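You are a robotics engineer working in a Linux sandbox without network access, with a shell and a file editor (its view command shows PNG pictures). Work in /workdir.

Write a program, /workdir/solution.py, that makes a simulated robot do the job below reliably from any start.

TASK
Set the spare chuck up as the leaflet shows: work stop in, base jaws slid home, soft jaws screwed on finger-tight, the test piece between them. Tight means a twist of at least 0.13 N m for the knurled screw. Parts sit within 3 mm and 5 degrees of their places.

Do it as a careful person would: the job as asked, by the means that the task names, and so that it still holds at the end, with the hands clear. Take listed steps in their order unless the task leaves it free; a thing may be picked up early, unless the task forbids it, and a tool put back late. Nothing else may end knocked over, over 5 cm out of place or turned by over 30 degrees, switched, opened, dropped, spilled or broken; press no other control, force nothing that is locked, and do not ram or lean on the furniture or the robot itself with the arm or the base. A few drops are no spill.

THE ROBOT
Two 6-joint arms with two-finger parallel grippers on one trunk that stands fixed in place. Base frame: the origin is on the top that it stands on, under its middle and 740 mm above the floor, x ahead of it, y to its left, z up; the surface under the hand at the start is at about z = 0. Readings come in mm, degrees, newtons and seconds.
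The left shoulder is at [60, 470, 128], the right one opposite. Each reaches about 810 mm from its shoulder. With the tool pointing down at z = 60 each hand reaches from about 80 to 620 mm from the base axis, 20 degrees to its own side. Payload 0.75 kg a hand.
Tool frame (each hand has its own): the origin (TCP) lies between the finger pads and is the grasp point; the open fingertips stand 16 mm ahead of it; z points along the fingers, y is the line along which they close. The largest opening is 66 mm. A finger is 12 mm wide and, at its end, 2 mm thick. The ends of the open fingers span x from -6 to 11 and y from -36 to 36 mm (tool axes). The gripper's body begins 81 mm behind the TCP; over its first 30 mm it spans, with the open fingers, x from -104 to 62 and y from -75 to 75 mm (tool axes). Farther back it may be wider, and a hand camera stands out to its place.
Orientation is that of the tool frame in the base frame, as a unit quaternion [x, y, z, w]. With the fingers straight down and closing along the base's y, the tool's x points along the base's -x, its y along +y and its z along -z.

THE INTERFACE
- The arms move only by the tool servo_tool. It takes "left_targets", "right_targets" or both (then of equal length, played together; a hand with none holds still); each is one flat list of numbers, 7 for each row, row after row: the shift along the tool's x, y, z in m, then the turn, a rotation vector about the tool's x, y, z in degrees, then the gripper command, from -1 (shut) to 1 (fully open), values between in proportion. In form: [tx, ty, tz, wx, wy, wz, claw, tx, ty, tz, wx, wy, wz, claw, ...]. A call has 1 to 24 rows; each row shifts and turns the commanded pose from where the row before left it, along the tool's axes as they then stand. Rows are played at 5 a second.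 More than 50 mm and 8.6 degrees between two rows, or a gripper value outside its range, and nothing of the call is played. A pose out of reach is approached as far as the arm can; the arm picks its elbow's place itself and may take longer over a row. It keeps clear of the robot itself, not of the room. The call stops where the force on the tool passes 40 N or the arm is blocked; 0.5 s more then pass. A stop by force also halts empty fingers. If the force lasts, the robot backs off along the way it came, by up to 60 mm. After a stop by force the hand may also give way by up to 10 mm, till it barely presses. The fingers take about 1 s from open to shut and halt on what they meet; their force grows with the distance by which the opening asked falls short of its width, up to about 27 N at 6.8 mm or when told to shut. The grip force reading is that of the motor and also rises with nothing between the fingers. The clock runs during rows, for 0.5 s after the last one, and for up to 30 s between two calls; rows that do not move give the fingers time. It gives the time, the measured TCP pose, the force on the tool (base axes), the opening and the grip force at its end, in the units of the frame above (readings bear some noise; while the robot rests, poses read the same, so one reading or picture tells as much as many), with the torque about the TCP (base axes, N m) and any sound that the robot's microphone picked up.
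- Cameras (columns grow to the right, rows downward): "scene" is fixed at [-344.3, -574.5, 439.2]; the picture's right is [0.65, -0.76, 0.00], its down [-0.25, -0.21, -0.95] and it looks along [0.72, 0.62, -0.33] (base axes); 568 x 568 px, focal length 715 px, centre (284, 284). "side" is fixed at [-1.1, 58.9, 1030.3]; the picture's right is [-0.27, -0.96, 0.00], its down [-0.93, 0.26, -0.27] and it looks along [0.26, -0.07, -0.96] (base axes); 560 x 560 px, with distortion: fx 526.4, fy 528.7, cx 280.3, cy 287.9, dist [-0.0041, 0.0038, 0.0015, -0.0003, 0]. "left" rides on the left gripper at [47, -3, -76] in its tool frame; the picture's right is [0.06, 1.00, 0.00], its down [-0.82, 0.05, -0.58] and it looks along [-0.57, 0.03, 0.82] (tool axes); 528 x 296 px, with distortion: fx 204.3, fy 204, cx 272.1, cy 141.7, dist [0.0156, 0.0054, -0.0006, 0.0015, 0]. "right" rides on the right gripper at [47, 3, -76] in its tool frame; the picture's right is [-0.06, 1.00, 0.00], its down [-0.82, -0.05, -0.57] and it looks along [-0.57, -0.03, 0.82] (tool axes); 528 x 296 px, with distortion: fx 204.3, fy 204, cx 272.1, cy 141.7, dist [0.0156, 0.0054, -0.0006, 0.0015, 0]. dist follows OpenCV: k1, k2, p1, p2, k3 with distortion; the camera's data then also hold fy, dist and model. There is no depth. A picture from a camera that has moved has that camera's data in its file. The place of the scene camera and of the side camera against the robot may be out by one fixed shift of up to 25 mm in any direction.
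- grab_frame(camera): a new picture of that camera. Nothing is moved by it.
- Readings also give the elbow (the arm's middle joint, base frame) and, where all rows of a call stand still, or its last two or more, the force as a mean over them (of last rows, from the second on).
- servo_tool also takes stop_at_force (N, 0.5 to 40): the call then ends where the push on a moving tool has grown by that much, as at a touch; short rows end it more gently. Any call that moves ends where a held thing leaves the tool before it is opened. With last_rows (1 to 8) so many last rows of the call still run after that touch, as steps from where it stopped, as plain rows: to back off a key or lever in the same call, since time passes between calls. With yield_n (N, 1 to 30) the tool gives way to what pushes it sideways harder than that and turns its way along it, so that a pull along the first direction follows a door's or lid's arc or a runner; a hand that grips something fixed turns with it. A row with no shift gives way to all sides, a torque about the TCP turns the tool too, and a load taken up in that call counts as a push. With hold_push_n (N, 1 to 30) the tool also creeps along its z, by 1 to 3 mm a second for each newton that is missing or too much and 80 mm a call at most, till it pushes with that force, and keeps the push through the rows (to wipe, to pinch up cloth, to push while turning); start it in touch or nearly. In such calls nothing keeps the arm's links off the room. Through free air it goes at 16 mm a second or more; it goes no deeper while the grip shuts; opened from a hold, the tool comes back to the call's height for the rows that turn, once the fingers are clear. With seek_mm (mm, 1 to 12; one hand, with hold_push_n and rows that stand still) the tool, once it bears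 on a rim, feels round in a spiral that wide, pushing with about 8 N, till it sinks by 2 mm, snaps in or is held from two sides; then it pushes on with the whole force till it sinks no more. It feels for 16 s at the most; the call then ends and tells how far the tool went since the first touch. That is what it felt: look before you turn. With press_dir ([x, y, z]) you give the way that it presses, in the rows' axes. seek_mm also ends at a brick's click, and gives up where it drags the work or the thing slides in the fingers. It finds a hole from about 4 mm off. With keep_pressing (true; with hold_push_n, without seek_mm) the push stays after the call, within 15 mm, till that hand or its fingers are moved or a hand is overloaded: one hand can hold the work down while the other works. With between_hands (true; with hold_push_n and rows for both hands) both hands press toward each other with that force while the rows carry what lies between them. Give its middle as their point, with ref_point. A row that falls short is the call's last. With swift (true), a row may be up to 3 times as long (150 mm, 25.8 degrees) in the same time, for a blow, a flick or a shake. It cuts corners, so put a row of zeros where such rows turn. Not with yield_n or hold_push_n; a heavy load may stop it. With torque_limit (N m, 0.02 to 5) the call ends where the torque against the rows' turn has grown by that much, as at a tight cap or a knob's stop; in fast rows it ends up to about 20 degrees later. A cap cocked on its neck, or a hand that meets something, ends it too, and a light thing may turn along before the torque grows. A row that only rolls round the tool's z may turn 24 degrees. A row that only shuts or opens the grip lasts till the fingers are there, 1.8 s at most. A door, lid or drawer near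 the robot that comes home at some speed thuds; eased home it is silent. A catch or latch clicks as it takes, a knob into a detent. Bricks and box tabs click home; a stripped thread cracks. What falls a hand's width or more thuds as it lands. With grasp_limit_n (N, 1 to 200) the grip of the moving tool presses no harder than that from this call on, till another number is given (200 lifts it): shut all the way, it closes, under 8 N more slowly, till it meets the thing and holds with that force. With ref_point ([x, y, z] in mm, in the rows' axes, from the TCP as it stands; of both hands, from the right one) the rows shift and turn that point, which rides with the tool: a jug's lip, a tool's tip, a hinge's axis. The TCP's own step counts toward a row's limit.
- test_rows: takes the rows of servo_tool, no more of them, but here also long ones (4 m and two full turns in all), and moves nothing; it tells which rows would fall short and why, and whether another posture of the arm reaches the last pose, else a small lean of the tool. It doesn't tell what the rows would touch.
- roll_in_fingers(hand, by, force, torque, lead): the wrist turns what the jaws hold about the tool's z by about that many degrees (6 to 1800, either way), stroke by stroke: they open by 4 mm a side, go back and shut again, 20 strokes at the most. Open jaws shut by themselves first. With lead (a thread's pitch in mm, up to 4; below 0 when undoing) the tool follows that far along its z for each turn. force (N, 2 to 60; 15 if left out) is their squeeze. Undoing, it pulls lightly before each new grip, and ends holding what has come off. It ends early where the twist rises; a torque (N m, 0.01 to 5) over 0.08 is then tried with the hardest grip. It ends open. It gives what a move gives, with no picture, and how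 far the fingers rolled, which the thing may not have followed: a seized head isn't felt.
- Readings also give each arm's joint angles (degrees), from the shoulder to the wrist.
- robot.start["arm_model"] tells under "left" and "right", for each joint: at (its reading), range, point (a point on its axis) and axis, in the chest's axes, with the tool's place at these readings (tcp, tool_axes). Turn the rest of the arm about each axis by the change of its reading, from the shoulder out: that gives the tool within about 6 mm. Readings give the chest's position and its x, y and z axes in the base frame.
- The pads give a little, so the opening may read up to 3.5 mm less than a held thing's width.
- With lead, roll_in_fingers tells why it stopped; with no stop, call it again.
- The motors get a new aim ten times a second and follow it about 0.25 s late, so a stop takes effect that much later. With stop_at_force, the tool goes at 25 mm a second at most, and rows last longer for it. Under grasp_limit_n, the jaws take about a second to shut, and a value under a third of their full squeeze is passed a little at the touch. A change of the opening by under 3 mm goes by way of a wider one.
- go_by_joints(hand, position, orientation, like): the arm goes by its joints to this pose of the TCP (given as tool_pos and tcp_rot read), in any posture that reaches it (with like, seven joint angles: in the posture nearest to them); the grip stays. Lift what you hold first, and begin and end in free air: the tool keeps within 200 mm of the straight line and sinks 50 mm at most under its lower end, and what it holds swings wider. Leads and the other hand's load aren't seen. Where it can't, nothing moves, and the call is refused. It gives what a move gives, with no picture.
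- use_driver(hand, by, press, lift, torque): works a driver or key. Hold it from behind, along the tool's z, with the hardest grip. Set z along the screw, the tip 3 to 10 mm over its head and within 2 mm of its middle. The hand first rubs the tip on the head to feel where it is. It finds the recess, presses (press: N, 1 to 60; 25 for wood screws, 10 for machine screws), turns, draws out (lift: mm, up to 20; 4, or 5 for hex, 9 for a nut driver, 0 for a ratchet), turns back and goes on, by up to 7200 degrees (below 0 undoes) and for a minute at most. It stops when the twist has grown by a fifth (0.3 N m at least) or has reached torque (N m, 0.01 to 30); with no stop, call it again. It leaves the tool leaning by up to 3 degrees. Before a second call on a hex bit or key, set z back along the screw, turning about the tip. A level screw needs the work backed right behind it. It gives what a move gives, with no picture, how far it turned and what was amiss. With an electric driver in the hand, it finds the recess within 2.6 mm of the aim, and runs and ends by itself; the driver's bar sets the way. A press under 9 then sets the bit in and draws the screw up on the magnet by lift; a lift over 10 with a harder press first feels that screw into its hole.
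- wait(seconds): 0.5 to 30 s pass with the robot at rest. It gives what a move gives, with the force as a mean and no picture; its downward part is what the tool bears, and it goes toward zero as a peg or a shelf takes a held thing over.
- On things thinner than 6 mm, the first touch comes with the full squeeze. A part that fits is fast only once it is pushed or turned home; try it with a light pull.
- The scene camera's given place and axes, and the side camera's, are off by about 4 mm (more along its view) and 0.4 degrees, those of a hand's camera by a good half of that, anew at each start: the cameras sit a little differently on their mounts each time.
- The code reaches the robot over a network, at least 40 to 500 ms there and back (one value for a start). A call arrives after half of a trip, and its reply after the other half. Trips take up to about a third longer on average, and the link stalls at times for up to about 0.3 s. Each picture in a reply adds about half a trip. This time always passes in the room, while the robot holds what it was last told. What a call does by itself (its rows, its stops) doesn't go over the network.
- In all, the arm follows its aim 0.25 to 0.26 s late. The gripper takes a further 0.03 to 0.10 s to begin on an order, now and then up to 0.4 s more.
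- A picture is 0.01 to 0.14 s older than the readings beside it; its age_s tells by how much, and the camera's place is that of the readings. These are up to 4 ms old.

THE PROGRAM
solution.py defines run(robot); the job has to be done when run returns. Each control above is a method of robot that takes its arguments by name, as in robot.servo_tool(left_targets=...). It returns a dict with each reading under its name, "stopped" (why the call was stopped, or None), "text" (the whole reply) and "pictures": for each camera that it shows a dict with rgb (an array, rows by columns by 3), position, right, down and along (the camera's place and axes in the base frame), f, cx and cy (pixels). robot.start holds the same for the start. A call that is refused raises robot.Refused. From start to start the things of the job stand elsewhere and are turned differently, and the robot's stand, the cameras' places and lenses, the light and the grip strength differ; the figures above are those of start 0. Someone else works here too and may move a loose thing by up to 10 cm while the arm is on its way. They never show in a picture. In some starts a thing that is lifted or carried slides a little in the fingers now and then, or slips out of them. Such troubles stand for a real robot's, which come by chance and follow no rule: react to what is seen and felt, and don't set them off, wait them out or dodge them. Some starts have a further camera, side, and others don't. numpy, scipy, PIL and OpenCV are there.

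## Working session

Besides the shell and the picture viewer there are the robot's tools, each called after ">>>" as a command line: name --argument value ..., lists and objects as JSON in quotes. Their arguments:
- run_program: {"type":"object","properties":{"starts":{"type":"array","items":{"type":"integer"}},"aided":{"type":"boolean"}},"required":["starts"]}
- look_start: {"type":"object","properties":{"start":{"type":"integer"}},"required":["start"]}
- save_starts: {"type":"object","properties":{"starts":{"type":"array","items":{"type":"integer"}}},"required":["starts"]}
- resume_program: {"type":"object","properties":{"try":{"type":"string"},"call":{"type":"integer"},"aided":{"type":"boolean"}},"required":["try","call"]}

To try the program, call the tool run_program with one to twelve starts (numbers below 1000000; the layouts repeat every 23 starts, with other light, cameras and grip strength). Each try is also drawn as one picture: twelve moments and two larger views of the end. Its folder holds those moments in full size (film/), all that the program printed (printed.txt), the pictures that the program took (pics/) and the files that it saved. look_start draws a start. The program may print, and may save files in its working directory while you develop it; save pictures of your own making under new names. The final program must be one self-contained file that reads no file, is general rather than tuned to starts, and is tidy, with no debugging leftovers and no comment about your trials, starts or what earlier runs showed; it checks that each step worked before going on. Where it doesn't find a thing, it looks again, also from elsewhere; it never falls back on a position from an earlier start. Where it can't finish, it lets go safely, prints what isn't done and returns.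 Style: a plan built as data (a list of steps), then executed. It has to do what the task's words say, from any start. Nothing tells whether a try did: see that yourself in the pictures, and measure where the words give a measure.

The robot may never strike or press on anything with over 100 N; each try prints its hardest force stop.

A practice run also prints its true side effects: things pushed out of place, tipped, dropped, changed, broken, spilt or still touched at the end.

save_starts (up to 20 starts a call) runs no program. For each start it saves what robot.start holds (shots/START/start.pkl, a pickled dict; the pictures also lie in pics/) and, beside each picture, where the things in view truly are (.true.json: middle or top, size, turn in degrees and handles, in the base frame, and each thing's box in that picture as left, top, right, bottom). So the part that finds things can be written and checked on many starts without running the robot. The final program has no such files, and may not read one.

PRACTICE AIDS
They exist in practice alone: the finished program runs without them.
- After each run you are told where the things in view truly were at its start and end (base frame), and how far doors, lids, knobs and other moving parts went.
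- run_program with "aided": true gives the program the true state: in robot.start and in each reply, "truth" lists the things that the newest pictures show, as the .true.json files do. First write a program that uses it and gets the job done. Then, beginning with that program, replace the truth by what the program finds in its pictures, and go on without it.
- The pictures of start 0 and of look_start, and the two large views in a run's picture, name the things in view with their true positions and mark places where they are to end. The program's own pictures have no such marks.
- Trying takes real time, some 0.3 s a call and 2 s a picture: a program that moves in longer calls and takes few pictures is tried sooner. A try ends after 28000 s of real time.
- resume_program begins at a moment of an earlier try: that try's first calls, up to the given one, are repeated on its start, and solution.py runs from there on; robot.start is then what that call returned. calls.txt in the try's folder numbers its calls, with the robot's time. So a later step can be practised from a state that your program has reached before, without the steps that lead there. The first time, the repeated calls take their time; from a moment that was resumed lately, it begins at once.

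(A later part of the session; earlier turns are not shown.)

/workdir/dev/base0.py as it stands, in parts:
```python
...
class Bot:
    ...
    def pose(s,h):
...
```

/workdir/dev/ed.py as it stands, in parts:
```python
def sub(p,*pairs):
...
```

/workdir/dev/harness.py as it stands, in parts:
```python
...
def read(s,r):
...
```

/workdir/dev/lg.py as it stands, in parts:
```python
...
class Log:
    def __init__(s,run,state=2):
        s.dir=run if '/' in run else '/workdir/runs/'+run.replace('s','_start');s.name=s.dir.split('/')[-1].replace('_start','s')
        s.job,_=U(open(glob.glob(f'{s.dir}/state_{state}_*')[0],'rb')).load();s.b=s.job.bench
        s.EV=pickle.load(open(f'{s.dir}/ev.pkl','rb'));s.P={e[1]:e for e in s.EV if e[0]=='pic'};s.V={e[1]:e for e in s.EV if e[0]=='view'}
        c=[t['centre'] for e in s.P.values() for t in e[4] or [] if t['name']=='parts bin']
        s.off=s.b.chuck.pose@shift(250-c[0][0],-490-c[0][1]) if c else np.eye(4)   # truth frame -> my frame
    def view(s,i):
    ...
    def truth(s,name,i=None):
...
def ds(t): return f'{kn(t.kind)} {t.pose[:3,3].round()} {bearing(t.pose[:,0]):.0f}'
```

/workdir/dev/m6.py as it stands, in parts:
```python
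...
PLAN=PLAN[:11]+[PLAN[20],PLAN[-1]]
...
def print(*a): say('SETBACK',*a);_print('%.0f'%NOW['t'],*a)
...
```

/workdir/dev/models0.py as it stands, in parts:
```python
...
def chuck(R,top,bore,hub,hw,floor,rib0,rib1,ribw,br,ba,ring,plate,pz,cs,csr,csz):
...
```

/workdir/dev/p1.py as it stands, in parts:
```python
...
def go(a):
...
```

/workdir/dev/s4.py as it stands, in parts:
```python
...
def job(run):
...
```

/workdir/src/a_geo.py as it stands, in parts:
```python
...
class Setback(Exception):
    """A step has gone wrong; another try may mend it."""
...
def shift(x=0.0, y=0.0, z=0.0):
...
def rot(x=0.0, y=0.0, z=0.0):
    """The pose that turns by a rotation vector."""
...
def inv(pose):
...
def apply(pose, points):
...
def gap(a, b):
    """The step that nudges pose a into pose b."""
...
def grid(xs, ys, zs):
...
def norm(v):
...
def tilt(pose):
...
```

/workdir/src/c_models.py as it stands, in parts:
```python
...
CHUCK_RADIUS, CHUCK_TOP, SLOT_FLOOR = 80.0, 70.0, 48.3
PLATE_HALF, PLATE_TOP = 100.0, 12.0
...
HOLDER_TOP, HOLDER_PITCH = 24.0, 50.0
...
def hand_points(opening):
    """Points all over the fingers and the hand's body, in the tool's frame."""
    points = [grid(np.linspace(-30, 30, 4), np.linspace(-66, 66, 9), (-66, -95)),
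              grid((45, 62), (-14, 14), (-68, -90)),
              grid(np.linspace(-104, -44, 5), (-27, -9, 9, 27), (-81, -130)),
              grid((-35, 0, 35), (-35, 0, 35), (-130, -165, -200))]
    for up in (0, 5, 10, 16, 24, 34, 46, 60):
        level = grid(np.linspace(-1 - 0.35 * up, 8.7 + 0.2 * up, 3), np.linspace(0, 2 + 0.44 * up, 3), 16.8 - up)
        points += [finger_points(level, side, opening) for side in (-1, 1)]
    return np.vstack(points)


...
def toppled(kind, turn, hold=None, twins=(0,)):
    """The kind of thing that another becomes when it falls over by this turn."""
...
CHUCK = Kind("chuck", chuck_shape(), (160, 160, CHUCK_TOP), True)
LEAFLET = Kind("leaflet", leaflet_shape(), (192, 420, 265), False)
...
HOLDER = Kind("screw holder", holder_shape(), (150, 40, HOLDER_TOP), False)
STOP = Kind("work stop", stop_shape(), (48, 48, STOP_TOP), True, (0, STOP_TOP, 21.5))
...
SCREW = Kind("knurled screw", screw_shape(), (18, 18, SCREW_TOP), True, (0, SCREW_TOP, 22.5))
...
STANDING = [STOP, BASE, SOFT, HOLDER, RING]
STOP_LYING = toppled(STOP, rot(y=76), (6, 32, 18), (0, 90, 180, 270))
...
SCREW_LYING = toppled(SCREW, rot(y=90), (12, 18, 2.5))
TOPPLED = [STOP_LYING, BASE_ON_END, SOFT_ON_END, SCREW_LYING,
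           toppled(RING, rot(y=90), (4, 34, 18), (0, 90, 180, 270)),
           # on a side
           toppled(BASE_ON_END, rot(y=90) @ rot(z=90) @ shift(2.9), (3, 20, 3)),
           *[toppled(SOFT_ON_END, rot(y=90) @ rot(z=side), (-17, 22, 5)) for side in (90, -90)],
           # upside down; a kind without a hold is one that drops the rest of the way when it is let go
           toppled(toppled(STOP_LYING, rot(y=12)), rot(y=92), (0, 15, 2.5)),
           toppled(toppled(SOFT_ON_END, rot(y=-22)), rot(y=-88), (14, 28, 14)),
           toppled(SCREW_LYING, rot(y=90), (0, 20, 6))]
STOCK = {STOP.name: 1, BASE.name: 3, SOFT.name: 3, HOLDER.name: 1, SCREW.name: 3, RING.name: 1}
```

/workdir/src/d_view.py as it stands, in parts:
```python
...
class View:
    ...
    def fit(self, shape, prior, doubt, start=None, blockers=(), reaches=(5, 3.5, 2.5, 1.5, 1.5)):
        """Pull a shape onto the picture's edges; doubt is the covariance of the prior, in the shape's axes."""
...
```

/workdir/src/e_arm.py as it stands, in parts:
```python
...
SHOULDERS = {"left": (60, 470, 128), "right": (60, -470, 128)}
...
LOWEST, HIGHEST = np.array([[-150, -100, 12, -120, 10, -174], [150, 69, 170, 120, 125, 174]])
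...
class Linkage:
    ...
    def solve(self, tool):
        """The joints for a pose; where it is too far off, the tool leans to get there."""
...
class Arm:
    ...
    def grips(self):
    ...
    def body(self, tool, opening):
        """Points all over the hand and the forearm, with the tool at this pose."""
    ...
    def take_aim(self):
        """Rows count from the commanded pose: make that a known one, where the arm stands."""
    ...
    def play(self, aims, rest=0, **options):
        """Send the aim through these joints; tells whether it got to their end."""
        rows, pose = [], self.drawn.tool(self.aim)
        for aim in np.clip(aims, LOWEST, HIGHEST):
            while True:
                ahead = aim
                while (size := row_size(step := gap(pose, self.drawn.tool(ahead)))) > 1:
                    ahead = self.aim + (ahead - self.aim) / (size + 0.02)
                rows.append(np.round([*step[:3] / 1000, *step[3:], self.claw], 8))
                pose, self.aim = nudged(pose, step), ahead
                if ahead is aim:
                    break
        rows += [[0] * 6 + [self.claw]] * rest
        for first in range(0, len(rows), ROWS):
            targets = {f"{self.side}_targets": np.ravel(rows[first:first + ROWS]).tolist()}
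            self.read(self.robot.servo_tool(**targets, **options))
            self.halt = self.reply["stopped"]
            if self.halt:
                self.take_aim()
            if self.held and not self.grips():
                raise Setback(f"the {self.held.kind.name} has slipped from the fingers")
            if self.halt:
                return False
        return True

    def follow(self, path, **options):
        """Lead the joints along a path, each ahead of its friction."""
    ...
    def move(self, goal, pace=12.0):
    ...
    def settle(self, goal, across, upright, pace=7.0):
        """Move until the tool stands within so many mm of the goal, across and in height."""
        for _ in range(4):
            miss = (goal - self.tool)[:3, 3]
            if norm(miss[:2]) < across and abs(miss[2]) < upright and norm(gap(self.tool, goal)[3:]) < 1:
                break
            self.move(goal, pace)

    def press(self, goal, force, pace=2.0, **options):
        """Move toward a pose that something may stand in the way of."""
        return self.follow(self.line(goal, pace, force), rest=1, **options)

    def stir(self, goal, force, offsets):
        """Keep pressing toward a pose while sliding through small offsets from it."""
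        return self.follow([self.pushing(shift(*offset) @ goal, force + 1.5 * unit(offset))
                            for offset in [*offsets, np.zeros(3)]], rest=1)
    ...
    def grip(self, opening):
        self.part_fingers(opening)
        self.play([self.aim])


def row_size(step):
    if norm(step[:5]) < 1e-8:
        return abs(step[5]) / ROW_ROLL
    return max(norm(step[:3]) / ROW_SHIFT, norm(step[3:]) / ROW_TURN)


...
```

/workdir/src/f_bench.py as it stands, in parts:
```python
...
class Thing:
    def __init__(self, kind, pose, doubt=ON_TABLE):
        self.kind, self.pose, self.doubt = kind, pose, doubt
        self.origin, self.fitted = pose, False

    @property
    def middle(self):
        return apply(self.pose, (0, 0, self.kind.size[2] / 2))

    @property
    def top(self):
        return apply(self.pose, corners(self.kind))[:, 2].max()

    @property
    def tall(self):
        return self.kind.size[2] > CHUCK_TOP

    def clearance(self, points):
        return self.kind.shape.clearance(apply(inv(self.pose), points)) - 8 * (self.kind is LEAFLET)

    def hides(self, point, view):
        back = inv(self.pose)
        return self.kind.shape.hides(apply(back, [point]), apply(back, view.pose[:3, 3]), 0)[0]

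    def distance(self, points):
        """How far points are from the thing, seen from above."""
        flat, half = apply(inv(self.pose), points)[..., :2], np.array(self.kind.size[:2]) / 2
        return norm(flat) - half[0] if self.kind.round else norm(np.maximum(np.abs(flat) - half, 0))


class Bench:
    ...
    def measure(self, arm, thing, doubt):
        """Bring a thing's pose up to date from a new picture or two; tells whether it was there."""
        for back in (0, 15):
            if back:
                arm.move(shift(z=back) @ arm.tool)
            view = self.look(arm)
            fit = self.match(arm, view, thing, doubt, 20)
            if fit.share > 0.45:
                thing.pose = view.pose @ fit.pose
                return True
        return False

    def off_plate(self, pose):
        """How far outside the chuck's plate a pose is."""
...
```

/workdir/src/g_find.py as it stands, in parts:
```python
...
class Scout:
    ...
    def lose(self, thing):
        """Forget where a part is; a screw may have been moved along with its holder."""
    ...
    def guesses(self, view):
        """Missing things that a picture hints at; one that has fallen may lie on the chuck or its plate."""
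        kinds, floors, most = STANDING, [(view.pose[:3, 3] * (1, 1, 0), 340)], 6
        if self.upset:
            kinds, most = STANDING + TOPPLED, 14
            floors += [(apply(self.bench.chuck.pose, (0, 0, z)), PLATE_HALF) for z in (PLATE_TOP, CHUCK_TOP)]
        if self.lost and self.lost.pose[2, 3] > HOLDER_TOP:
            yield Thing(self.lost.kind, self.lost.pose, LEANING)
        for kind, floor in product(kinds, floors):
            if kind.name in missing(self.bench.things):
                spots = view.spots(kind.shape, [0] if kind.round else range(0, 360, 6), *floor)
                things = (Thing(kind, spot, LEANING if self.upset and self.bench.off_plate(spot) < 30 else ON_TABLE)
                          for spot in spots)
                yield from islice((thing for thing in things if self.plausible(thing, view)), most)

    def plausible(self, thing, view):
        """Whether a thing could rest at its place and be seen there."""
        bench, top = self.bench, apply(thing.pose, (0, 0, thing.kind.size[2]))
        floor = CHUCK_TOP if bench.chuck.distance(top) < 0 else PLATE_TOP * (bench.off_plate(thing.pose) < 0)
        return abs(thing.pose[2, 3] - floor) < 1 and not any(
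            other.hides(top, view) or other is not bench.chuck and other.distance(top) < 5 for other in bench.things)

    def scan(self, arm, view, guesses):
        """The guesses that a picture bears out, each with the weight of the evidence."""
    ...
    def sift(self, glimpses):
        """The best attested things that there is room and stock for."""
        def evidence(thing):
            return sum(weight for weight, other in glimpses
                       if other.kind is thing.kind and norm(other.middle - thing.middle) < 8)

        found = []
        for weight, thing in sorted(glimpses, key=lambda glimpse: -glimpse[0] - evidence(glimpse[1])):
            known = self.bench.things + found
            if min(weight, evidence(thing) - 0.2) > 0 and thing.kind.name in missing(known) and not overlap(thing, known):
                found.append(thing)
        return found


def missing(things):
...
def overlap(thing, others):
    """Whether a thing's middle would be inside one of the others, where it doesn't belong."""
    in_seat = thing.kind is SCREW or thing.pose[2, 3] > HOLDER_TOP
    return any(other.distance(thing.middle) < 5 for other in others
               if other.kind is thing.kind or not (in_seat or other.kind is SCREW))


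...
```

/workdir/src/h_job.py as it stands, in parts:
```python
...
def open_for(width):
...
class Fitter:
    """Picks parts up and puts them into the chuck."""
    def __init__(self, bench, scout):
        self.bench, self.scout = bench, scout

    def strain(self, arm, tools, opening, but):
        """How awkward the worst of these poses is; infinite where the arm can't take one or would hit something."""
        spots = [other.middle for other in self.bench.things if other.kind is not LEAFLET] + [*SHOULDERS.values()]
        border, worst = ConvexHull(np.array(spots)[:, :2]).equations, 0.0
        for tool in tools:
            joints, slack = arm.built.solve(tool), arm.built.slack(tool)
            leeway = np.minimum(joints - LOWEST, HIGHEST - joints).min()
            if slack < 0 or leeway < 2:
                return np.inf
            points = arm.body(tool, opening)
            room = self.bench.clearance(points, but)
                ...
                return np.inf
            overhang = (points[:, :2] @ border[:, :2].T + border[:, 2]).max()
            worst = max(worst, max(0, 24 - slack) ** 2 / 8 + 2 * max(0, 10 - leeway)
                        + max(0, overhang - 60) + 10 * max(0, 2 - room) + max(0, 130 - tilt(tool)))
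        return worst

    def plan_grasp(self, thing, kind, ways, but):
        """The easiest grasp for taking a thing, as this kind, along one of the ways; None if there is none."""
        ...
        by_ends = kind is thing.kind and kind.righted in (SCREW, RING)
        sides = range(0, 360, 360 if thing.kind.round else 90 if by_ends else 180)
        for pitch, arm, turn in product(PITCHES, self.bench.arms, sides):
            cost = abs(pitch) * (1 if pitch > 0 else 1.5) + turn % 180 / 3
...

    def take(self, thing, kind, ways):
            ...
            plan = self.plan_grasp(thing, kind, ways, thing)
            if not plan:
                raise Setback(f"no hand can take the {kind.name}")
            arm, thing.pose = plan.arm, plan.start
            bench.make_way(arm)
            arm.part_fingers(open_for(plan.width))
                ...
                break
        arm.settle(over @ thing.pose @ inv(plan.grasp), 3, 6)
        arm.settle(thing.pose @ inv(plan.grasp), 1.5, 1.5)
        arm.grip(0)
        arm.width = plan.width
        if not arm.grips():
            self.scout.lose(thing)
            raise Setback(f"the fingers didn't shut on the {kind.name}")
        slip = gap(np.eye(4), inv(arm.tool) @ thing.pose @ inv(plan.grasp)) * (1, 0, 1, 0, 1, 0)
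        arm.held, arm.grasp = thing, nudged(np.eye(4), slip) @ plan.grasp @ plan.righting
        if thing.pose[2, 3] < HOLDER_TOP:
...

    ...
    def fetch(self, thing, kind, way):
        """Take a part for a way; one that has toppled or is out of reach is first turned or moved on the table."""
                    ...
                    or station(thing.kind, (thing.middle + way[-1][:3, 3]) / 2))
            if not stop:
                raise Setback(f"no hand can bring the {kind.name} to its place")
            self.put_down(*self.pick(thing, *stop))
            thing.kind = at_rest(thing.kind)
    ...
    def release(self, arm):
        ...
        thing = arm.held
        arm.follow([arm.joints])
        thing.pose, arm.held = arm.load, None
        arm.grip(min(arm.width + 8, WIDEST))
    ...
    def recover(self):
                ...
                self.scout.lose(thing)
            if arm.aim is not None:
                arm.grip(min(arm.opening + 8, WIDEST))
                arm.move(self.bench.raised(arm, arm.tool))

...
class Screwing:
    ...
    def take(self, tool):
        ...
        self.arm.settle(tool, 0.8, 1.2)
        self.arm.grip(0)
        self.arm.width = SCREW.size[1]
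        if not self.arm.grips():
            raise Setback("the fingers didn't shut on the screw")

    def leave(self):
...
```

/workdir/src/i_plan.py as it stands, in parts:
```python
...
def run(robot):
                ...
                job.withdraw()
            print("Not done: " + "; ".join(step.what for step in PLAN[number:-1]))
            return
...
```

```bash
cd /workdir && cat dev/ed.py && python3 - <<'EOF'
exec(open('dev/ed.py').read())
sub('c','''    points = [grid(np.linspace(-30, 30, 4), np.linspace(-66, 66, 9), (-66, -95)),
''','''    points = [grid(np.linspace(-30, 30, 4), np.linspace(-70, 70, 9), -66),
              grid(np.linspace(-34, 34, 5), np.linspace(-78, 78, 11), (-79, -95, -111)),
''',
'''toppled(toppled(STOP_LYING, rot(y=12)), rot(y=92), (0, 15, 2.5)),''','''toppled(toppled(STOP_LYING, rot(y=12)), rot(y=92), (0, 15, 2.5))._replace(round=True),''',
'''toppled(SCREW_LYING, rot(y=90), (0, 20, 6))]''','''toppled(SCREW_LYING, rot(y=90), (0, 20, 6))._replace(round=True)]''')
sub('h','''        sides = range(0, 360, 360 if thing.kind.round else 90 if by_ends else 180)
''','''        sides = [180] if thing.kind.round else range(0, 360, 90 if by_ends else 180)
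''',
'''        self.bench, self.scout = bench, scout

    def strain''','''        self.bench, self.scout, self.failed = bench, scout, []

    def strain''',
'''            worst = max(worst, max(0, 24 - slack) ** 2 / 8 + 2 * max(0, 10 - leeway)
''','''            failures = sum(np.abs(gap(tool, other)).max() < 14 for other in self.failed)
            worst = max(worst, max(0, 24 - slack) ** 2 / 8 + 2 * max(0, 10 - leeway) + 40 * failures
''',
'''        arm.settle(over @ thing.pose @ inv(plan.grasp), 3, 6)
        arm.settle(thing.pose @ inv(plan.grasp), 1.5, 1.5)
        arm.grip(0)
        arm.width = plan.width
        if not arm.grips():
            self.scout.lose(thing)
            raise Setback(f"the fingers didn't shut on the {kind.name}")
        slip = gap(np.eye(4), inv(arm.tool) @ thing.pose @ inv(plan.grasp)) * (1, 0, 1, 0, 1, 0)
''','''        tool = thing.pose @ inv(plan.grasp)
        try:
            arm.settle(over @ tool, 3, 6)
            arm.settle(tool, 1.5, 1.5)
            arm.shut_on(plan.width)
        except Setback:
            self.failed.append(tool)
            self.scout.lose(thing)
            raise
        slip = gap(arm.tool, tool) * (1, 0, 1, 0, 1, 0)
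''',
'''            if not plan:
                raise Setback(f"no hand can take the {kind.name}")
''','''            if not plan:
                self.scout.lose(thing)
                raise Setback(f"no hand can take the {kind.name}")
''',
'''            if not stop:
                raise''','''            if not stop:
                self.scout.lose(thing)
                raise''',
'''        self.arm.grip(0)
        self.arm.width = SCREW.size[1]
        if not self.arm.grips():
            raise Setback("the fingers didn't shut on the screw")
''','''        self.arm.shut_on(SCREW.size[1])
''',
'''            if arm.aim is not None:
                arm.grip(''','''            if arm.aim is not None:
                arm.ease()
                arm.grip(''',
'''        arm.follow([arm.joints])
        thing.pose, arm.held''','''        arm.ease()
        thing.pose, arm.held''',
'''            arm.follow([arm.joints])
            end =''','''            arm.ease()
            end =''')
sub('e','''            self.move(goal, pace)

''','''            self.move(goal, pace)
            if norm((goal - self.tool)[:3, 3]) > 14:
                raise Setback(f"something is in the way of the {self.side} hand")

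    def ease(self):
        """Stop pressing on whatever the hand touches."""
        self.follow([self.joints])

''',
'''        self.play([self.aim])
''','''        self.play([self.aim])

    def shut_on(self, width):
        self.grip(0)
        self.width = width
        if not self.grips():
            raise Setback("the fingers didn't shut on the part")
''')
sub('f','''            if fit.share > 0.45:
                thing.pose''','''            if fit.share > 0.45 and fit.weakest > 0.25:
                thing.pose''')
sub('g','''        """Missing things that a picture hints at; one that has fallen may lie on the chuck or its plate."""
        kinds, floors, most = STANDING, [(view.pose[:3, 3] * (1, 1, 0), 340)], 6
        if self.upset:
            kinds, most = STANDING + TOPPLED, 14
            floors += [(apply(self.bench.chuck.pose, (0, 0, z)), PLATE_HALF) for z in (PLATE_TOP, CHUCK_TOP)]
''','''        """Missing things that a picture hints at; one that has fallen may lie on something else."""
        bench = self.bench
        kinds, floors, most = STANDING, [(view.pose[:3, 3] * (1, 1, 0), 340)], 6
        if self.upset:
            kinds, most = STANDING + TOPPLED, 14
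            levels = [(bench.chuck, PLATE_TOP)] + [(thing, thing.kind.size[2]) for thing in bench.things if thing.broad]
            floors += [(apply(thing.pose, (0, 0, z)), PLATE_HALF) for thing, z in levels]
''',
'''            if kind.name in missing(self.bench.things):
                spots''','''            if kind.name in missing(bench.things):
                spots''',
'''self.upset and self.bench.off_plate(spot) < 30''','''self.upset and bench.off_plate(spot) < 30''',
'''        floor = CHUCK_TOP if bench.chuck.distance(top) < 0 else PLATE_TOP * (bench.off_plate(thing.pose) < 0)
        return abs(thing.pose[2, 3] - floor) < 1 and not any(
            other.hides(top, view) or other is not bench.chuck and other.distance(top) < 5 for other in bench.things)
''','''        floor = max((other.top for other in bench.things if other.broad and other.distance(top) <= 0),
                    default=PLATE_TOP * (bench.off_plate(thing.pose) < 0))
        return abs(thing.pose[2, 3] - floor) < 2 and not any(
            other.hides(top, view) or not other.broad and other.distance(top) < 5 for other in bench.things)
''',
'''            known = self.bench.things + found
            if min(weight, evidence(thing) - 0.2) > 0 and thing.kind.name in missing(known) and not overlap(thing, known):
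''','''            known, attested = self.bench.things + found, weight > 0 and evidence(thing) > 0.2
            if attested and thing.kind.name in missing(known) and not overlap(thing, known):
''',
'''    in_seat = thing.kind is SCREW or thing.pose[2, 3] > HOLDER_TOP
    return any(other.distance(thing.middle) < 5 for other in others
               if other.kind is thing.kind or not (in_seat or other.kind is SCREW))
''','''    return any(other.distance(thing.middle) < 5 for other in others
               if other.kind.name == thing.kind.name or max(thing.pose[2, 3], other.pose[2, 3]) < 4)
''')
sub('f','''    def clearance(self, points):
        return self.kind''','''    @property
    def broad(self):
        """Whether a part that falls can stay on it."""
        return self.kind in (CHUCK, HOLDER)

    def clearance(self, points):
        return self.kind''')
EOF
python3 dev/q2.py | tail -3; cat dev/s4.py; time python3 dev/p1.py 0 1
```

```text
def sub(p,*pairs):
    import glob;p=glob.glob('/workdir/src/'+p+'*')[0] if len(p)<3 else p;s=open(p).read()
    for a,b in zip(pairs[::2],pairs[1::2]):
        assert s.count(a)==1,(p,a,s.count(a));s=s.replace(a,b)
    open(p,'w').write(s)
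SOFT [ 117. -180.    0.] 3
BASE [165. 352.   0.] 84
TOPPLED8 [384. 276.   0.] 46
# offline replay of standing survey with current code on logged runs
exec(open('/workdir/dev/lg.py').read())
def job(run):
    L=Log(run,1);b=L.b;S=L.job.scout;S.lost=None;S.upset=False;G=[];t0=time.time()
    for t in b.things: t.doubt=ON_TABLE
    tr=open(L.dir+'/trace.txt').read().split('\n');l=[x for x in tr if 'SURVEY' in x][0].split();a,z=int(l[3]),int(l[4])
    T={(t['name'],tuple(t['centre'])):t for i in range(a,z+1) for t in L.truth('',i)}.values()
    for i in range(a,z+1):
        arm,v=L.view(i);G+=S.scan(arm,v,S.guesses(v));F=S.sift(G)
        if not missing(F): break
    o=[]
    for t in F:
        d=min([norm((apply(L.off,x['centre'])-t.middle)[:2]) for x in T if x['name']==t.kind.name] or [-1])
        o.append('%s %.2f e%.0f'%(t.kind.name[:3],sum(w for w,x in G if x.kind is t.kind and norm(x.middle-t.middle)<8),d))
    ph=[(w,x) for w,x in G if all(norm(x.middle-t.middle)>15 for t in F)]
    return f'{run} pics {i}/{z} {time.time()-t0:.0f}s {missing(F)} '+'; '.join(sorted(o))+' PH '+' '.join('%s%.2f'%(x.kind.name[:3],w) for w,x in ph)
if __name__=='__main__':
    from multiprocessing import Pool
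    print('\n'.join(Pool(2).map(job,sys.argv[1:])))
0 [285.  50.] 2s wL0/1 bL0/5 bL20/54 sR20/20 kR0/3 kR30/30 kR0/7 tL0/13
1 [185.  50.] 2s bL10/10 sR10/10 sR0/17 kR20/20 kR0/1 tL0/14
2 [285. 100.] 3s wL0/1 bL10/10 sR30/32 sR20/20 kR20/29 kR40/40 kR-10/15 tL0/17
3 [285.  50.] 2s wL0/1 bL0/8 bL0/37 bL20/45 sL0/9 kR0/3 kR30/30 kR0/1 tL0/8
4 [335.   0.] 2s bL30/127 sR20/20 sR0/4 kR0/1 kR-20/30 kR0/1 tL-10/15
5 [235.   0.] 2s bL30/30 sR0/2 sR0/29 kR10/10 kR0/8 tL0/14
6 [185. 100.] 3s bL0/5 kL20/20 kR30/30 kR0/1 tL0/10
7 [285.   0.] 2s bL30/30 sR10/10 kR20/20 kR0/9 tL0/14
8 [335. 100.] 3s bL-30/74 sL10/10 sR30/34 kR20/22 kR50/50 kR30/30 tL0/15
9 [185. -50.] 2s bL30/33 kR0/1 kR0/1 kR0/7 tL0/11
10 [335.  50.] 3s bL20/34 sR10/14 sR30/30 sR10/38 kR-10/15 kR30/31 kR-10/15 tL0/18
11 [285.   0.] 2s bL30/30 sR10/10 kR20/20 kR0/12 tL0/16
12 [235.  50.] 2s wL0/1 bL10/10 sR20/20 kR0/1 kR30/30 kR0/1 tL0/13
13 [285. 100.] 3s wL0/1 bL0/12 bL10/14 sR30/32 sR20/20 kR20/20 kR40/40 kR-10/15 tL0/20
14 [235.  50.] 2s bL10/10 sL10/12 kR20/20 kR0/1 tL0/18
15 [235.  50.] 2s bL-30/89 sL0/11 sR20/20 kR20/20 kR0/3 tL10/30
16 [285.  50.] 2s bL20/37 sR20/20 kR0/2 kR30/30 kR0/9 tL0/17
17 [335. 100.] 3s bL10/17 sL-10/17 sL30/30 sR30/34 kR20/22 kL40/41 kR20/30 tL0/20
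18 [235.  50.] 2s bL10/10 sR20/20 kR20/20 kR0/9 tL0/15
19 [235. 100.] 4s sL20/20 sR10/10 kR20/21 kL30/30 kR-10/15 tL0/19
20 [185.   0.] 2s bL-10/26 bL20/20 kR0/5 kR0/9 tL0/16
21 [235.  50.] 2s bL10/10 sR20/20 kR20/22 kR0/3 tL0/18
22 [335.  50.] 3s bL20/41 sR30/30 sR10/10 kR10/10 kR30/31 kR-10/15 tL0/16Traceback (most recent call last):
  File "/workdir/dev/q2.py", line 8, in <module>
    s=[F.strain(arm,[th.pose@sp@inv(g)],66,th) for sp in spins(th.kind)]
       ~~~~~~~~^^^^^^^^^^^^^^^^^^^^^^^^^^^^^^^
  File "<string>", line 1271, in strain
AttributeError: 'Fitter' object has no attribute 'failed'

real	0m27.885s
user	0m53.909s
sys	0m0.192s
```

```bash
cd /workdir && cat > dev/q3.py <<'EOF'
import sys
src=open('/workdir/dev/p1.py').read().split("if __name__")[0]
exec(src)
def strain(self, arm, tools, opening, but):
    spots = [other.middle for other in self.bench.things if other.kind is not LEAFLET] + [*SHOULDERS.values()]
    border= ConvexHull(np.array(spots)[:, :2]).equations;o=[]
    for tool in tools:
        joints, slack = arm.built.solve(tool), arm.built.slack(tool)
        leeway = np.minimum(joints - LOWEST, HIGHEST - joints).min()
        points = arm.body(tool, opening);room = self.bench.clearance(points, but)
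        overhang = (points[:, :2] @ border[:, :2].T + border[:, 2]).max()
        o.append('%s slack %.0f lee %.0f room %.1f over %.0f tilt %.0f'%(tool[:3,3].round(),slack,leeway,room,overhang,tilt(tool)))
    return o
_p=Fitter.pick
def pick2(s,thing,kind,ways):
    c=s.plan_grasp(thing,kind,ways,thing)
    if c and c.cost>44: print(kind.name,round(c.cost),strain(s,c.arm,[c.start@inv(c.grasp)],open_for(c.width),thing),strain(s,c.arm,[c.end@inv(c.grasp)],c.width+8,thing),sum(t.kind.name in STOCK for t in s.bench.things))
    return _p(s,thing,kind,ways)
Fitter.pick=pick2
for s in (0,3,4,8,15): print(s);go((s,0))
EOF
python3 dev/q3.py; grep -h PLAN runs/020_start{4,8}/trace.txt runs/019_start{4,15}/trace.txt 2>/dev/null | grep base | cut -c1-100
```

```text
0
base jaw 54 ['[332. 320.  43.] slack 213 lee 7 room 7.5 over 89 tilt 160'] ['[314.  -0.  92.] slack 112 lee 42 room 3.0 over 13 tilt 160'] 12
3
base jaw 45 ['[264. 310.  43.] slack 264 lee 10 room 29.9 over 85 tilt 160'] ['[314.  -0.  92.] slack 112 lee 42 room 3.0 over 23 tilt 160'] 12
4
base jaw 127 ['[341. 316.  44.] slack 315 lee 33 room 33.6 over 128 tilt 150'] ['[363. -49.  92.] slack 83 lee 34 room 3.0 over -16 tilt 150'] 12
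8
base jaw 74 ['[250. 428.  38.] slack 297 lee 39 room 50.1 over 73 tilt 150'] ['[361.  55.  87.] slack 169 lee 6 room 1.5 over -24 tilt 150'] 12
knurled screw 50 ['[ 431. -188.   45.] slack 75 lee 24 room 4.2 over 46 tilt 130'] ['[364. 151. 123.] slack 50 lee 19 room 4.9 over -34 tilt 130'] 12
15
base jaw 89 ['[351. 361.  38.] slack 184 lee 40 room 9.0 over 90 tilt 150'] ['[261.   5.  87.] slack 174 lee 8 room 1.5 over -62 tilt 150'] 12
181 PLAN base jaw [62 20 34] left pitch 0 cost 0 slack 145 [-46 -4 133 -1 52 148] [-60 18 93 -1 70 1
221 PLAN base jaw [62 20 34] left pitch 0 cost 0 slack 133 [-29 3 124 -1 53 121] [-45 20 90 -1 71 -1
256 PLAN base jaw [62 20 34] left pitch -40 cost 70 slack 203 [-10 12 125 -3 84 -2] [-51 15 109 -18 
206 PLAN base jaw [62 20 34] left pitch 0 cost 0 slack 59 [-47 20 99 4 60 137] [-67 36 64 4 80 112] 
251 PLAN base jaw [62 20 34] left pitch 0 cost 0 slack 59 [-55 -4 133 4 50 -2] [-55 36 64 4 80 -116]
290 PLAN base jaw [62 20 34] left pitch 40 cost 130 slack 116 [-7 1 139 -55 45 118] [-61 29 85 5 26 
```

```bash
cd /workdir && sed -i 's/s.b=s.job.bench$/s.b=s.job.bench;s.job.fitter.__dict__.setdefault("failed",[])/' dev/lg.py && cat > dev/q2.py <<'EOF'
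exec(open('/workdir/dev/lg.py').read())
def pick(s,thing,kind,ways):
    c=s.plan_grasp(thing,kind,ways,thing)
    print('pick',ds(thing) if thing.kind in TOPPLED+STANDING else thing.kind.size,c.arm.side,'pitch %.0f cost %.0f'%(np.degrees(np.arcsin(-inv(c.grasp)[2,0])),c.cost),'to',c.end[:3,3].round());thing.kind,thing.pose=kind,c.end;return c.arm,c.end
Fitter.pick=pick;Fitter.put_down=lambda s,a,p:None
L=Log('023s12',2);b=L.b;F=L.job.fitter
th=[t for t in b.things if t.kind.name==STOP.name][0]
seat=b.chuck.pose@shift(z=52);t=time.time()
F.fetch(th,STOP,np.array([shift(z=22)@seat,seat]));print(time.time()-t)
EOF
python3 dev/q2.py; python3 dev/s4.py 020s1 020s8 020s13 022s20 | cut -c1-330
```

```text
pick TOPPLED8 [384. 276.   0.] 46 left pitch 50 cost 50 to [330. 275.   0.]
pick STOP_LYING [330. 275.   0.] 90 left pitch -10 cost 44 to [330. 275.   0.]
pick STOP [330. 275.   0.] 30 left pitch 0 cost 0 to [217.  66.  52.]
51.96399211883545
020s1 pics 16/16 41s [] bas 0.26 e1; bas 0.60 e1; bas 0.68 e1; knu 1.13 e1; knu 1.37 e1; knu 1.57 e1; scr 1.72 e1; sof 0.38 e2; sof 0.83 e1; sof 1.16 e1; tes 1.13 e3; wor 1.95 e3 PH sof0.11 scr0.06 scr0.04 scr0.01 wor0.00 scr0.07 scr0.08 scr0.16 bas0.01 scr0.13 wor0.01 scr0.21 scr0.04
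020s8 pics 14/24 32s [] bas 0.23 e1; bas 0.81 e0; bas 0.91 e1; knu 0.35 e2; knu 0.38 e1; knu 0.38 e2; scr 0.31 e2; sof 1.39 e1; sof 2.20 e1; sof 2.45 e1; tes 0.56 e1; wor 0.33 e0 PH sof0.04 scr0.00 sof0.12 scr0.00 sof0.07 scr0.03 scr0.09
020s13 pics 11/11 21s [] bas 0.36 e2; bas 0.38 e1; bas 0.82 e1; knu 0.24 e4; knu 0.25 e2; knu 0.27 e1; scr 0.52 e2; sof 0.39 e2; sof 0.91 e1; sof 1.28 e1; tes 0.58 e3; wor 0.86 e1 PH tes0.10 scr0.00 scr0.17 tes0.00
022s20 pics 15/15 36s [] bas 0.29 e2; bas 0.71 e1; bas 1.41 e1; knu 0.40 e1; knu 0.55 e1; knu 0.96 e1; scr 0.30 e1; sof 0.45 e2; sof 0.92 e1; sof 1.19 e1; tes 1.34 e2; wor 2.11 e1 PH tes0.01 sof0.00 scr0.01 wor0.01 tes0.07 tes0.04
```

```bash
cd /workdir && cat > dev/q4.py <<'EOF'
exec(open('/workdir/dev/lg.py').read())
L=Log('023s12',11);b=L.b;S=L.job.scout;S.lost=None
print([ds(t) for t in b.things if not t.fitted],missing(b.things))
print([(t['centre'],t.get('yaw'),t.get('foot_top_z')) for t in L.truth('knurled',100)], apply(L.off,(0,0,0)))
G=[]
for i in range(97,129):
    arm,v=L.view(i);g=S.scan(arm,v,S.guesses(v));G+=g;F=S.sift(G)
    if g: print(i,[('%.2f'%w,ds(t)) for w,t in g],[ds(t) for t in F],[apply(L.off,t['centre']).round() for t in L.truth('knurled',i) if t['centre'][2]<60])
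EOF
python3 dev/q4.py
```

```text
['MAST [-15.  13.   0.] 0', 'CHUCK [217.  66.   0.] -0', 'LEAFLET [501.  66.   1.] 0', 'RING [332. 404.   0.] 0', 'TOPPLED8 [384. 276.   0.] 46', 'HOLDER [ 323. -140.    0.] 54'] ['knurled screw']
[([172.0, 50.0, 102.0], -90.0, [82.0, 123.0]), ([342.0, -152.0, 32.0], -31.0, [20.0, 44.0]), ([267.0, 107.0, 102.0], 29.0, [82.0, 123.0])] [-17.8  16.4   0. ]
97 [('0.33', 'SCREW_LYING [ 322. -134.   24.] -90')] ['SCREW_LYING [ 322. -134.   24.] -90'] [array([ 324., -137.,   32.])]
98 [('0.35', 'SCREW_LYING [ 322. -133.   24.] -90'), ('0.24', 'SCREW_LYING [ 322. -140.   24.] 84'), ('0.33', 'SCREW_LYING [ 322. -151.   24.] 92')] ['SCREW_LYING [ 322. -133.   24.] -90'] [array([ 324., -137.,   32.])]
99 [('0.32', 'SCREW_LYING [ 323. -134.   24.] -92'), ('0.33', 'SCREW_LYING [ 323. -134.   24.] -92')] ['SCREW_LYING [ 322. -133.   24.] -90'] [array([ 324., -137.,   32.])]
100 [('0.36', 'SCREW_LYING [ 323. -135.   24.] -91')] ['SCREW_LYING [ 323. -135.   24.] -91'] [array([ 324., -137.,   32.])]
101 [('0.35', 'SCREW_LYING [ 323. -136.   24.] -91'), ('0.03', 'SCREW_LYING [ 320. -137.   24.] -79'), ('0.06', 'TOPPLED10 [ 321. -118.   24.] 0')] ['SCREW_LYING [ 323. -135.   24.] -91'] [array([ 324., -137.,   32.])]
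102 [('0.31', 'SCREW_LYING [ 323. -155.   24.] 88')] ['SCREW_LYING [ 323. -135.   24.] -91'] [array([ 324., -137.,   32.])]
103 [('0.02', 'TOPPLED10 [302. -34.  13.] -0')] ['SCREW_LYING [ 323. -135.   24.] -91'] [array([ 324., -137.,   32.])]
104 [('0.07', 'SCREW_LYING [ 323. -138.   24.] -87'), ('0.03', 'SCREW_LYING [ 323. -156.   24.] 89')] ['SCREW_LYING [ 323. -135.   24.] -91'] [array([ 324., -137.,   32.])]
105 [('0.16', 'SCREW_LYING [ 323. -137.   24.] -88')] ['SCREW_LYING [ 323. -135.   24.] -91'] [array([ 324., -137.,   32.])]
106 [('0.13', 'SCREW_LYING [ 324. -138.   24.] -93')] ['SCREW_LYING [ 323. -135.   24.] -91'] [array([ 324., -137.,   32.])]
107 [('0.12', 'SCREW_LYING [ 323. -140.   24.] -91')] ['SCREW_LYING [ 323. -135.   24.] -91'] [array([ 324., -137.,   32.])]
108 [('0.06', 'SCREW_LYING [152. 102.  75.] 169'), ('0.10', 'SCREW_LYING [ 322. -132.   24.] -91'), ('0.07', 'SCREW_LYING [ 322. -142.   24.] -93')] ['SCREW_LYING [ 323. -135.   24.] -91'] [array([ 324., -137.,   32.])]
109 [('0.25', 'SCREW_LYING [ 322. -132.   24.] -92')] ['SCREW_LYING [ 323. -135.   24.] -91'] [array([ 324., -137.,   32.])]
110 [('0.30', 'SCREW_LYING [ 323. -135.   24.] -91')] ['SCREW_LYING [ 323. -135.   24.] -91'] [array([ 324., -137.,   32.])]
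111 [('0.30', 'SCREW_LYING [ 323. -136.   24.] -91'), ('0.28', 'SCREW_LYING [ 323. -136.   24.] -91'), ('0.25', 'SCREW_LYING [ 323. -154.   24.] 89')] ['SCREW_LYING [ 323. -135.   24.] -91'] [array([ 324., -137.,   32.])]
112 [('0.29', 'SCREW_LYING [ 323. -155.   24.] 89')] ['SCREW_LYING [ 323. -135.   24.] -91'] [array([ 324., -137.,   32.])]
114 [('0.02', 'SCREW_LYING [ 323. -137.   24.] -87')] ['SCREW_LYING [ 323. -135.   24.] -91'] [array([ 324., -137.,   32.])]
115 [('0.19', 'SCREW_LYING [ 323. -137.   24.] -87'), ('0.01', 'SCREW_LYING [ 280. -198.   24.] 143'), ('0.09', 'SCREW_LYING [ 324. -156.   24.] 91')] ['SCREW_LYING [ 323. -135.   24.] -91'] [array([ 324., -137.,   32.])]
117 [('0.06', 'SCREW_LYING [ 374. -390.    0.] 95'), ('0.15', 'SCREW_LYING [ 324. -139.   24.] -94'), ('0.13', 'SCREW_LYING [ 324. -139.   24.] -94'), ('0.04', 'SCREW_LYING [ 355. -100.   24.] 154'), ('0.03', 'TOPPLED10 [ 248. -374.    0.] -0')] ['SCREW_LYING [ 323. -135.   24.] -91'] [array([ 324., -137.,   32.])]
118 [('0.17', 'SCREW_LYING [ 323. -139.   24.] -91'), ('0.05', 'SCREW_LYING [ 323. -156.   24.] 86')] ['SCREW_LYING [ 323. -135.   24.] -91'] [array([ 324., -137.,   32.])]
119 [('0.10', 'SCREW_LYING [ 323. -155.   24.] 87'), ('0.16', 'SCREW_LYING [ 323. -138.   24.] -89')] ['SCREW_LYING [ 323. -135.   24.] -91'] [array([ 324., -137.,   32.])]
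120 [('0.07', 'SCREW_LYING [446. 683.   0.] 163'), ('0.10', 'SCREW_LYING [161. 684.   0.] 16')] ['SCREW_LYING [ 323. -135.   24.] -91'] [array([ 324., -137.,   32.])]
125 [('0.06', 'SCREW_LYING [ 373. -356.    0.] -166'), ('0.30', 'SCREW_LYING [ 323. -137.   24.] -89'), ('0.14', 'SCREW_LYING [ 323. -155.   24.] 89')] ['SCREW_LYING [ 323. -135.   24.] -91'] [array([ 324., -137.,   32.])]
126 [('0.02', 'SCREW_LYING [ 286. -192.   24.] 145')] ['SCREW_LYING [ 323. -135.   24.] -91'] [array([ 324., -137.,   32.])]
```

```bash
cd /workdir && python3 - <<'EOF'
exec(open('dev/ed.py').read())
sub('e','''            self.read(self.robot.servo_tool(**targets, **options))
''','''            try:
                self.read(self.robot.servo_tool(**targets, **options))
            except self.robot.Refused as refusal:
                self.take_aim()
                raise Setback(f"a move was refused: {refusal}") from refusal
''')
sub('i','''for step in PLAN[number:-1]))''','''for step in PLAN[number:-1] or [step]))''')
EOF
python3 dev/build.py m1; awk 'length>120{print FILENAME": "FNR}' src/*.py
```

```text
(no output)
```

>>> run_program --starts '[26,34]' --aided true

```text
start 26: the program ran to its end; ended at 2330 s after 749 calls; force stops 0; side effects: none; picture: runs/024_start26/film.png
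truly, at the start (base frame, mm): work stop middle [363.0, 277.0, 17.0], turned 25.0 degrees; base jaw middle [334.0, 206.0, 21.0], turned -14.0 degrees; soft jaw middle [266.0, -105.0, 15.0], turned -13.0 degrees; base jaw middle [161.0, 196.0, 21.0], turned 179.0 degrees; soft jaw middle [162.0, -99.0, 15.0], turned 25.0 degrees; base jaw middle [262.0, 310.0, 21.0], turned 167.0 degrees; soft jaw middle [218.0, -284.0, 15.0], turned 114.0 degrees; test piece middle [270.0, 407.0, 24.0], turned -79.0 degrees; knurled screw middle [410.0, -172.0, 25.0], turned -109.0 degrees; knurled screw middle [394.0, -219.0, 25.0], turned -109.0 degrees; knurled screw middle [377.0, -266.0, 25.0], turned -109.0 degrees; parts bin middle [535.0, -440.0, 63.0], turned -90.0 degrees; screw holder middle [394.0, -219.0, 12.0], turned -109.0 degrees; leaflet middle [566.0, -5.0, 133.0], turned -89.0 degrees
truly, at the end (base frame, mm): work stop middle [286.0, 50.0, 69.0], turned 5.0 degrees; base jaw middle [214.0, 50.0, 69.0], turned -179.0 degrees; soft jaw middle [217.0, 50.0, 97.0], turned -179.0 degrees; base jaw middle [316.0, 103.0, 69.0], turned 59.0 degrees; soft jaw middle [315.0, 102.0, 97.0], turned 59.0 degrees; base jaw middle [316.0, -5.0, 69.0], turned -60.0 degrees; soft jaw middle [315.0, -3.0, 97.0], turned -60.0 degrees; test piece middle [272.0, 49.0, 113.0], turned -89.0 degrees; knurled screw middle [211.0, 50.0, 97.0], turned 92.0 degrees; knurled screw middle [317.0, 106.0, 97.0], turned 134.0 degrees; knurled screw middle [318.0, -7.0, 97.0], turned 14.0 degrees; g clamp middle [595.0, 490.0, 13.0], turned -80.0 degrees
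968 put the test piece between the jaws: the test piece can't be seen in its place
1382 put the test piece between the jaws: the test piece isn't where it was
1835 put the test piece between the jaws: the test piece isn't where it was
2099 put the test piece between the jaws: the test piece isn't where it was
2150 put the test piece between the jaws: the test piece isn't where it was
2227 put the test piece between the jaws: the test piece isn't where it was
2323 put the test piece between the jaws: the test piece isn't where it was
2330 GAVE UP at 20

start 34: the program ran to its end; ended at 1196 s after 579 calls; force stops 0; side effects: none; picture: runs/024_start34/film.png
truly, at the start (base frame, mm): work stop middle [384.0, 143.0, 17.0], turned -94.0 degrees; base jaw middle [173.0, 171.0, 21.0], turned 173.0 degrees; soft jaw middle [280.0, -163.0, 15.0], turned 31.0 degrees; base jaw middle [344.0, 224.0, 21.0], turned -119.0 degrees; soft jaw middle [309.0, -243.0, 15.0], turned -12.0 degrees; base jaw middle [224.0, 227.0, 21.0], turned -171.0 degrees; soft jaw middle [212.0, -263.0, 15.0], turned -9.0 degrees; test piece middle [476.0, 294.0, 24.0], turned -110.0 degrees; knurled screw middle [392.0, -212.0, 25.0], turned -74.0 degrees; knurled screw middle [406.0, -260.0, 25.0], turned -74.0 degrees; knurled screw middle [419.0, -308.0, 25.0], turned -74.0 degrees; screw holder middle [406.0, -260.0, 12.0], turned -74.0 degrees; leaflet middle [565.0, -88.0, 133.0], turned -90.0 degrees; parts bin middle [535.0, -490.0, 63.0], turned -90.0 degrees
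truly, at the end (base frame, mm): work stop middle [285.0, 0.0, 69.0], turned -92.0 degrees; base jaw middle [224.0, 0.0, 69.0], turned -180.0 degrees; soft jaw middle [227.0, 0.0, 97.0], turned 180.0 degrees; base jaw middle [315.0, 52.0, 69.0], turned 59.0 degrees; soft jaw middle [314.0, 51.0, 97.0], turned 59.0 degrees; base jaw middle [316.0, -53.0, 69.0], turned -60.0 degrees; soft jaw middle [314.0, -50.0, 97.0], turned -60.0 degrees; test piece middle [285.0, 0.0, 110.0], turned -135.0 degrees; knurled screw middle [221.0, 0.0, 97.0], turned 156.0 degrees; knurled screw middle [317.0, 55.0, 97.0], turned -180.0 degrees; knurled screw middle [317.0, -55.0, 97.0], turned 76.0 degrees; screw holder middle [405.0, -260.0, 12.0], turned -74.0 degrees; parts bin middle [535.0, -490.0, 63.0], turned -90.0 degrees; g clamp middle [595.0, 440.0, 13.0], turned -80.0 degrees; leaflet middle [565.0, -88.0, 133.0], turned -90.0 degrees
401 put a soft jaw on (slot 1): the soft jaw isn't where it was
```

```bash
cd /workdir && n=$(grep -n 'STEP put the test piece' runs/024_start26/trace.txt | head -1 | cut -d: -f1); sed -n "$n,+75p" runs/024_start26/trace.txt | cut -c1-170
```

```text
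883 STEP put the test piece between the jaws
883 PLAN test piece [53 53 48] left pitch 0 cost 13 slack 84 [-16 -13 142 -2 54 116] [-61 25 73 -1 84 120] cpu 0.3
888 462  travel<park 19 r [279.2 -397.4 230.5] o25.1 F[2 2 2]  
894 463  travel<take 22 l [277.2 408.0 78.4] o65.7 F[2 0 1]  
894   pic 77 measure test piece 0.95/0.89 280 [0.1 -1.1 0.4 0.0 -0.1 -0.0]
896 465  move<settle 6 l [279.4 406.6 49.4] o65.7 F[-0 -0 2]  
898 466  grip<shut_on 1 l [279.1 406.4 48.9] o53.6 F[-2 2 13]  
900 467  move<pick 5 l [-15.4 359.2 -63.9]t1.0 o53.6 F[-0 0 -7]  
905 468  travel<lower 20 l [-0.2 0.5 43.6]t0.3 o53.6 F[-0 -0 -2]  
905   pic 78 see_load test piece 0.92/0.89 242 [0.0 -0.1 0.3 -0.2 -0.0 0.0]
905   pic 78 look chuck 0.99/0.82 71 [-0.3 0.2 -0.1 -0.0 -0.0 -0.0]
907 470  move<settle 5 l [-0.1 0.6 30.9]t0.3 o53.6 F[3 -5 -4]  
909 471  press<lower 7 l [0.7 0.0 26.2]t0.4 o53.6 F[0 -1 17]  
912 472  stir<lower 11 l [0.5 0.1 26.2]t0.8 o53.6 F[4 -5 5]  
915 473  stir<lower 11 l [0.4 1.0 26.2]t0.4 o53.6 F[4 -5 3]  
916 474  move<lower 2 l [-1.7 2.6 29.0]t0.7 o53.6 F[-4 4 -6]  
916   pic 79 see_load test piece 0.94/0.89 247 [-0.5 0.7 0.9 1.0 1.1 -0.0]
916   pic 79 look chuck 1.00/0.87 67 [-0.1 -0.1 0.0 -0.0 0.0 0.0]
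918 476  move<settle 2 l [-0.2 0.9 27.3]t0.6 o53.6 F[3 -6 -2]  
920 477  press<lower 5 l [1.8 0.8 23.5]t0.3 o53.2 F[4 -5 -1]  
922 478  stir<lower 11 l [3.3 1.7 20.3]t0.3 o52.8 F[6 -5 2]  
925 479  press<lower 8 l [4.9 1.9 9.9]t1.0 o52.8 F[2 2 17]  
928 480  stir<lower 11 l [4.8 0.9 10.0]t1.4 o52.8 F[4 -4 10]  
929 481  move<lower 3 l [-1.3 2.0 31.1]t0.2 o52.8 F[-2 5 -5]  
929   pic 80 see_load test piece 0.76/0.61 197 [1.2 -0.1 2.2 -0.1 1.1 -0.0]
929   pic 80 look chuck 1.00/0.87 66 [0.1 0.1 0.1 -0.0 0.0 -0.0]
931 483  move<settle 2 l [-0.7 0.9 27.5]t0.3 o52.8 F[3 -5 -3]  
933 484  press<lower 5 l [-0.1 0.6 21.2]t0.0 o52.8 F[2 -1 -2]  
935 485  press<lower 9 l [4.3 -0.0 10.2]t1.2 o52.8 F[0 2 19]  
938 486  stir<lower 11 l [4.4 -1.9 10.4]t1.4 o52.8 F[5 -3 6]  
940 487  move<lower 3 l [0.3 0.5 32.9]t0.1 o52.8 F[1 0 -4]  
940   pic 81 see_load test piece 0.78/0.58 198 [0.9 -0.2 1.1 -0.0 -0.0 -0.0]
940   pic 81 look chuck 1.00/0.87 65 [0.1 -0.1 0.1 -0.0 0.0 0.0]
941 489  move<settle 3 l [0.7 -1.2 30.8]t0.3 o52.8 F[0 -0 -3]  
944 490  press<lower 7 l [-0.5 -0.1 18.2]t0.2 o52.8 F[1 -1 -3]  
946 491  press<lower 8 l [6.1 0.8 9.2]t1.0 o52.8 F[1 2 16]  
949 492  stir<lower 11 l [3.2 -2.4 8.5]t1.5 o52.8 F[5 -7 9]  
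950 493  move<lower 4 l [0.3 0.6 31.7]t0.2 o52.8 F[-1 4 -5]  
950   pic 82 see_load test piece 0.74/0.65 191 [0.7 -0.3 -2.1 -0.4 -1.3 0.0]
950   pic 82 look chuck 1.00/0.87 67 [-0.2 0.1 -0.0 -0.0 -0.0 0.0]
952 495  move<settle 2 l [1.8 1.0 29.2]t0.2 o52.8 F[-3 4 -6]  
953 496  move<settle 2 l [1.5 0.5 28.5]t0.0 o52.8 F[2 -4 -4]  
955 497  press<lower 5 l [0.2 -0.2 22.1]t0.3 o52.8 F[1 -1 -2]  
958 498  press<lower 9 l [5.7 0.2 3.1]t0.6 o52.8 F[3 1 9]  
960 499  stir<lower 11 l [-3.6 -1.4 0.9]t0.4 o52.8 F[2 -4 3]  
961 500  ease<release 1 l [-3.9 -1.5 0.9]t0.4 o52.8 F[-1 -1 -5]  
962 501  grip<release 1 l [283.6 49.2 133.1] o60.8 F[0 -0 -1]  
964 502  move<release 6 l [283.9 48.7 172.8] o60.8 F[-1 0 -2]  
966 503  grip<release 1 l [283.9 48.5 173.3] o65.7 F[1 -1 -3]  
966   pic 83 look chuck 0.89/0.75 127 [0.0 -0.2 -0.3 -0.0 0.0 -0.0]
966   pic 83 measure test piece 0.25/0.23 55 [-0.2 1.8 -0.3 -0.1 -0.0 0.0]
968 505  move<measure 3 l [284.0 48.4 188.6] o65.7 F[0 2 -1]  
968   pic 84 look chuck 0.97/0.93 152 [0.2 0.4 -0.0 -0.0 0.0 0.0]
968   pic 84 measure test piece 0.26/0.20 57 [-0.1 1.7 -0.2 -0.0 0.1 0.0]
968 SETBACK put the test piece between the jaws: the test piece can't be seen in its place
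969 507  ease<recover 1 l [283.8 47.9 189.2] o65.7 F[0 -0 -0]  
970 508  grip<recover 1 l [283.8 47.9 189.4] o65.7 F[1 -0 -0]  
971 509  move<recover 2 l [283.8 47.8 189.6] o65.7 F[1 -0 0]  
972 510  ease<recover 1 r [276.6 -398.0 230.8] o25.1 F[-0 -0 -0]  
973 511  grip<recover 1 r [276.6 -397.8 230.9] o33.1 F[-0 0 -0]  
974 512  move<recover 2 r [276.6 -397.5 230.7] o33.1 F[3 0 1]  
979 513  travel<survey 18 l [269.9 88.9 158.8] o65.7 F[-2 4 -1]  
991 515  travel<survey 14 l [274.4 89.7 155.0] o65.7 F[1 -5 1]  
1006 517  travel<survey 24 l [267.1 86.8 149.8] o65.7 F[1 -1 2]  
1007 518  travel<survey 2 l [269.0 85.4 152.5] o65.7 F[-0 0 -0]  
1024 520  travel<survey 20 l [269.3 60.3 211.1] o65.7 F[-2 5 -2]  
1037 522  travel<survey 6 l [268.3 140.3 212.5] o65.7 F[3 -4 2]  
1052 524  travel<survey 6 l [269.9 219.6 209.7] o65.7 F[3 -3 1]  
1065 526  travel<survey 6 l [271.1 299.9 211.0] o65.7 F[3 -3 1]  
1082 528  travel<survey 6 l [269.7 379.5 210.7] o65.7 F[2 -2 1]  
1098 530  travel<survey 6 l [271.1 460.2 209.9] o65.7 F[3 -0 1]  
1116 532  travel<park 16 l [280.6 399.1 229.6] o65.7 F[-1 0 -2]  
1121 533  travel<survey 16 r [268.3 -61.6 207.2] o66.1 F[-2 -4 -2]  
1136 535  travel<survey 6 r [272.2 -139.2 208.2] o66.1 F[2 5 2]  
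1149 537  travel<survey 6 r [269.7 -218.6 210.3] o66.1 F[2 3 1]  
1165 539  travel<survey 6 r [270.2 -299.0 211.0] o66.1 F[2 3 1]  
```

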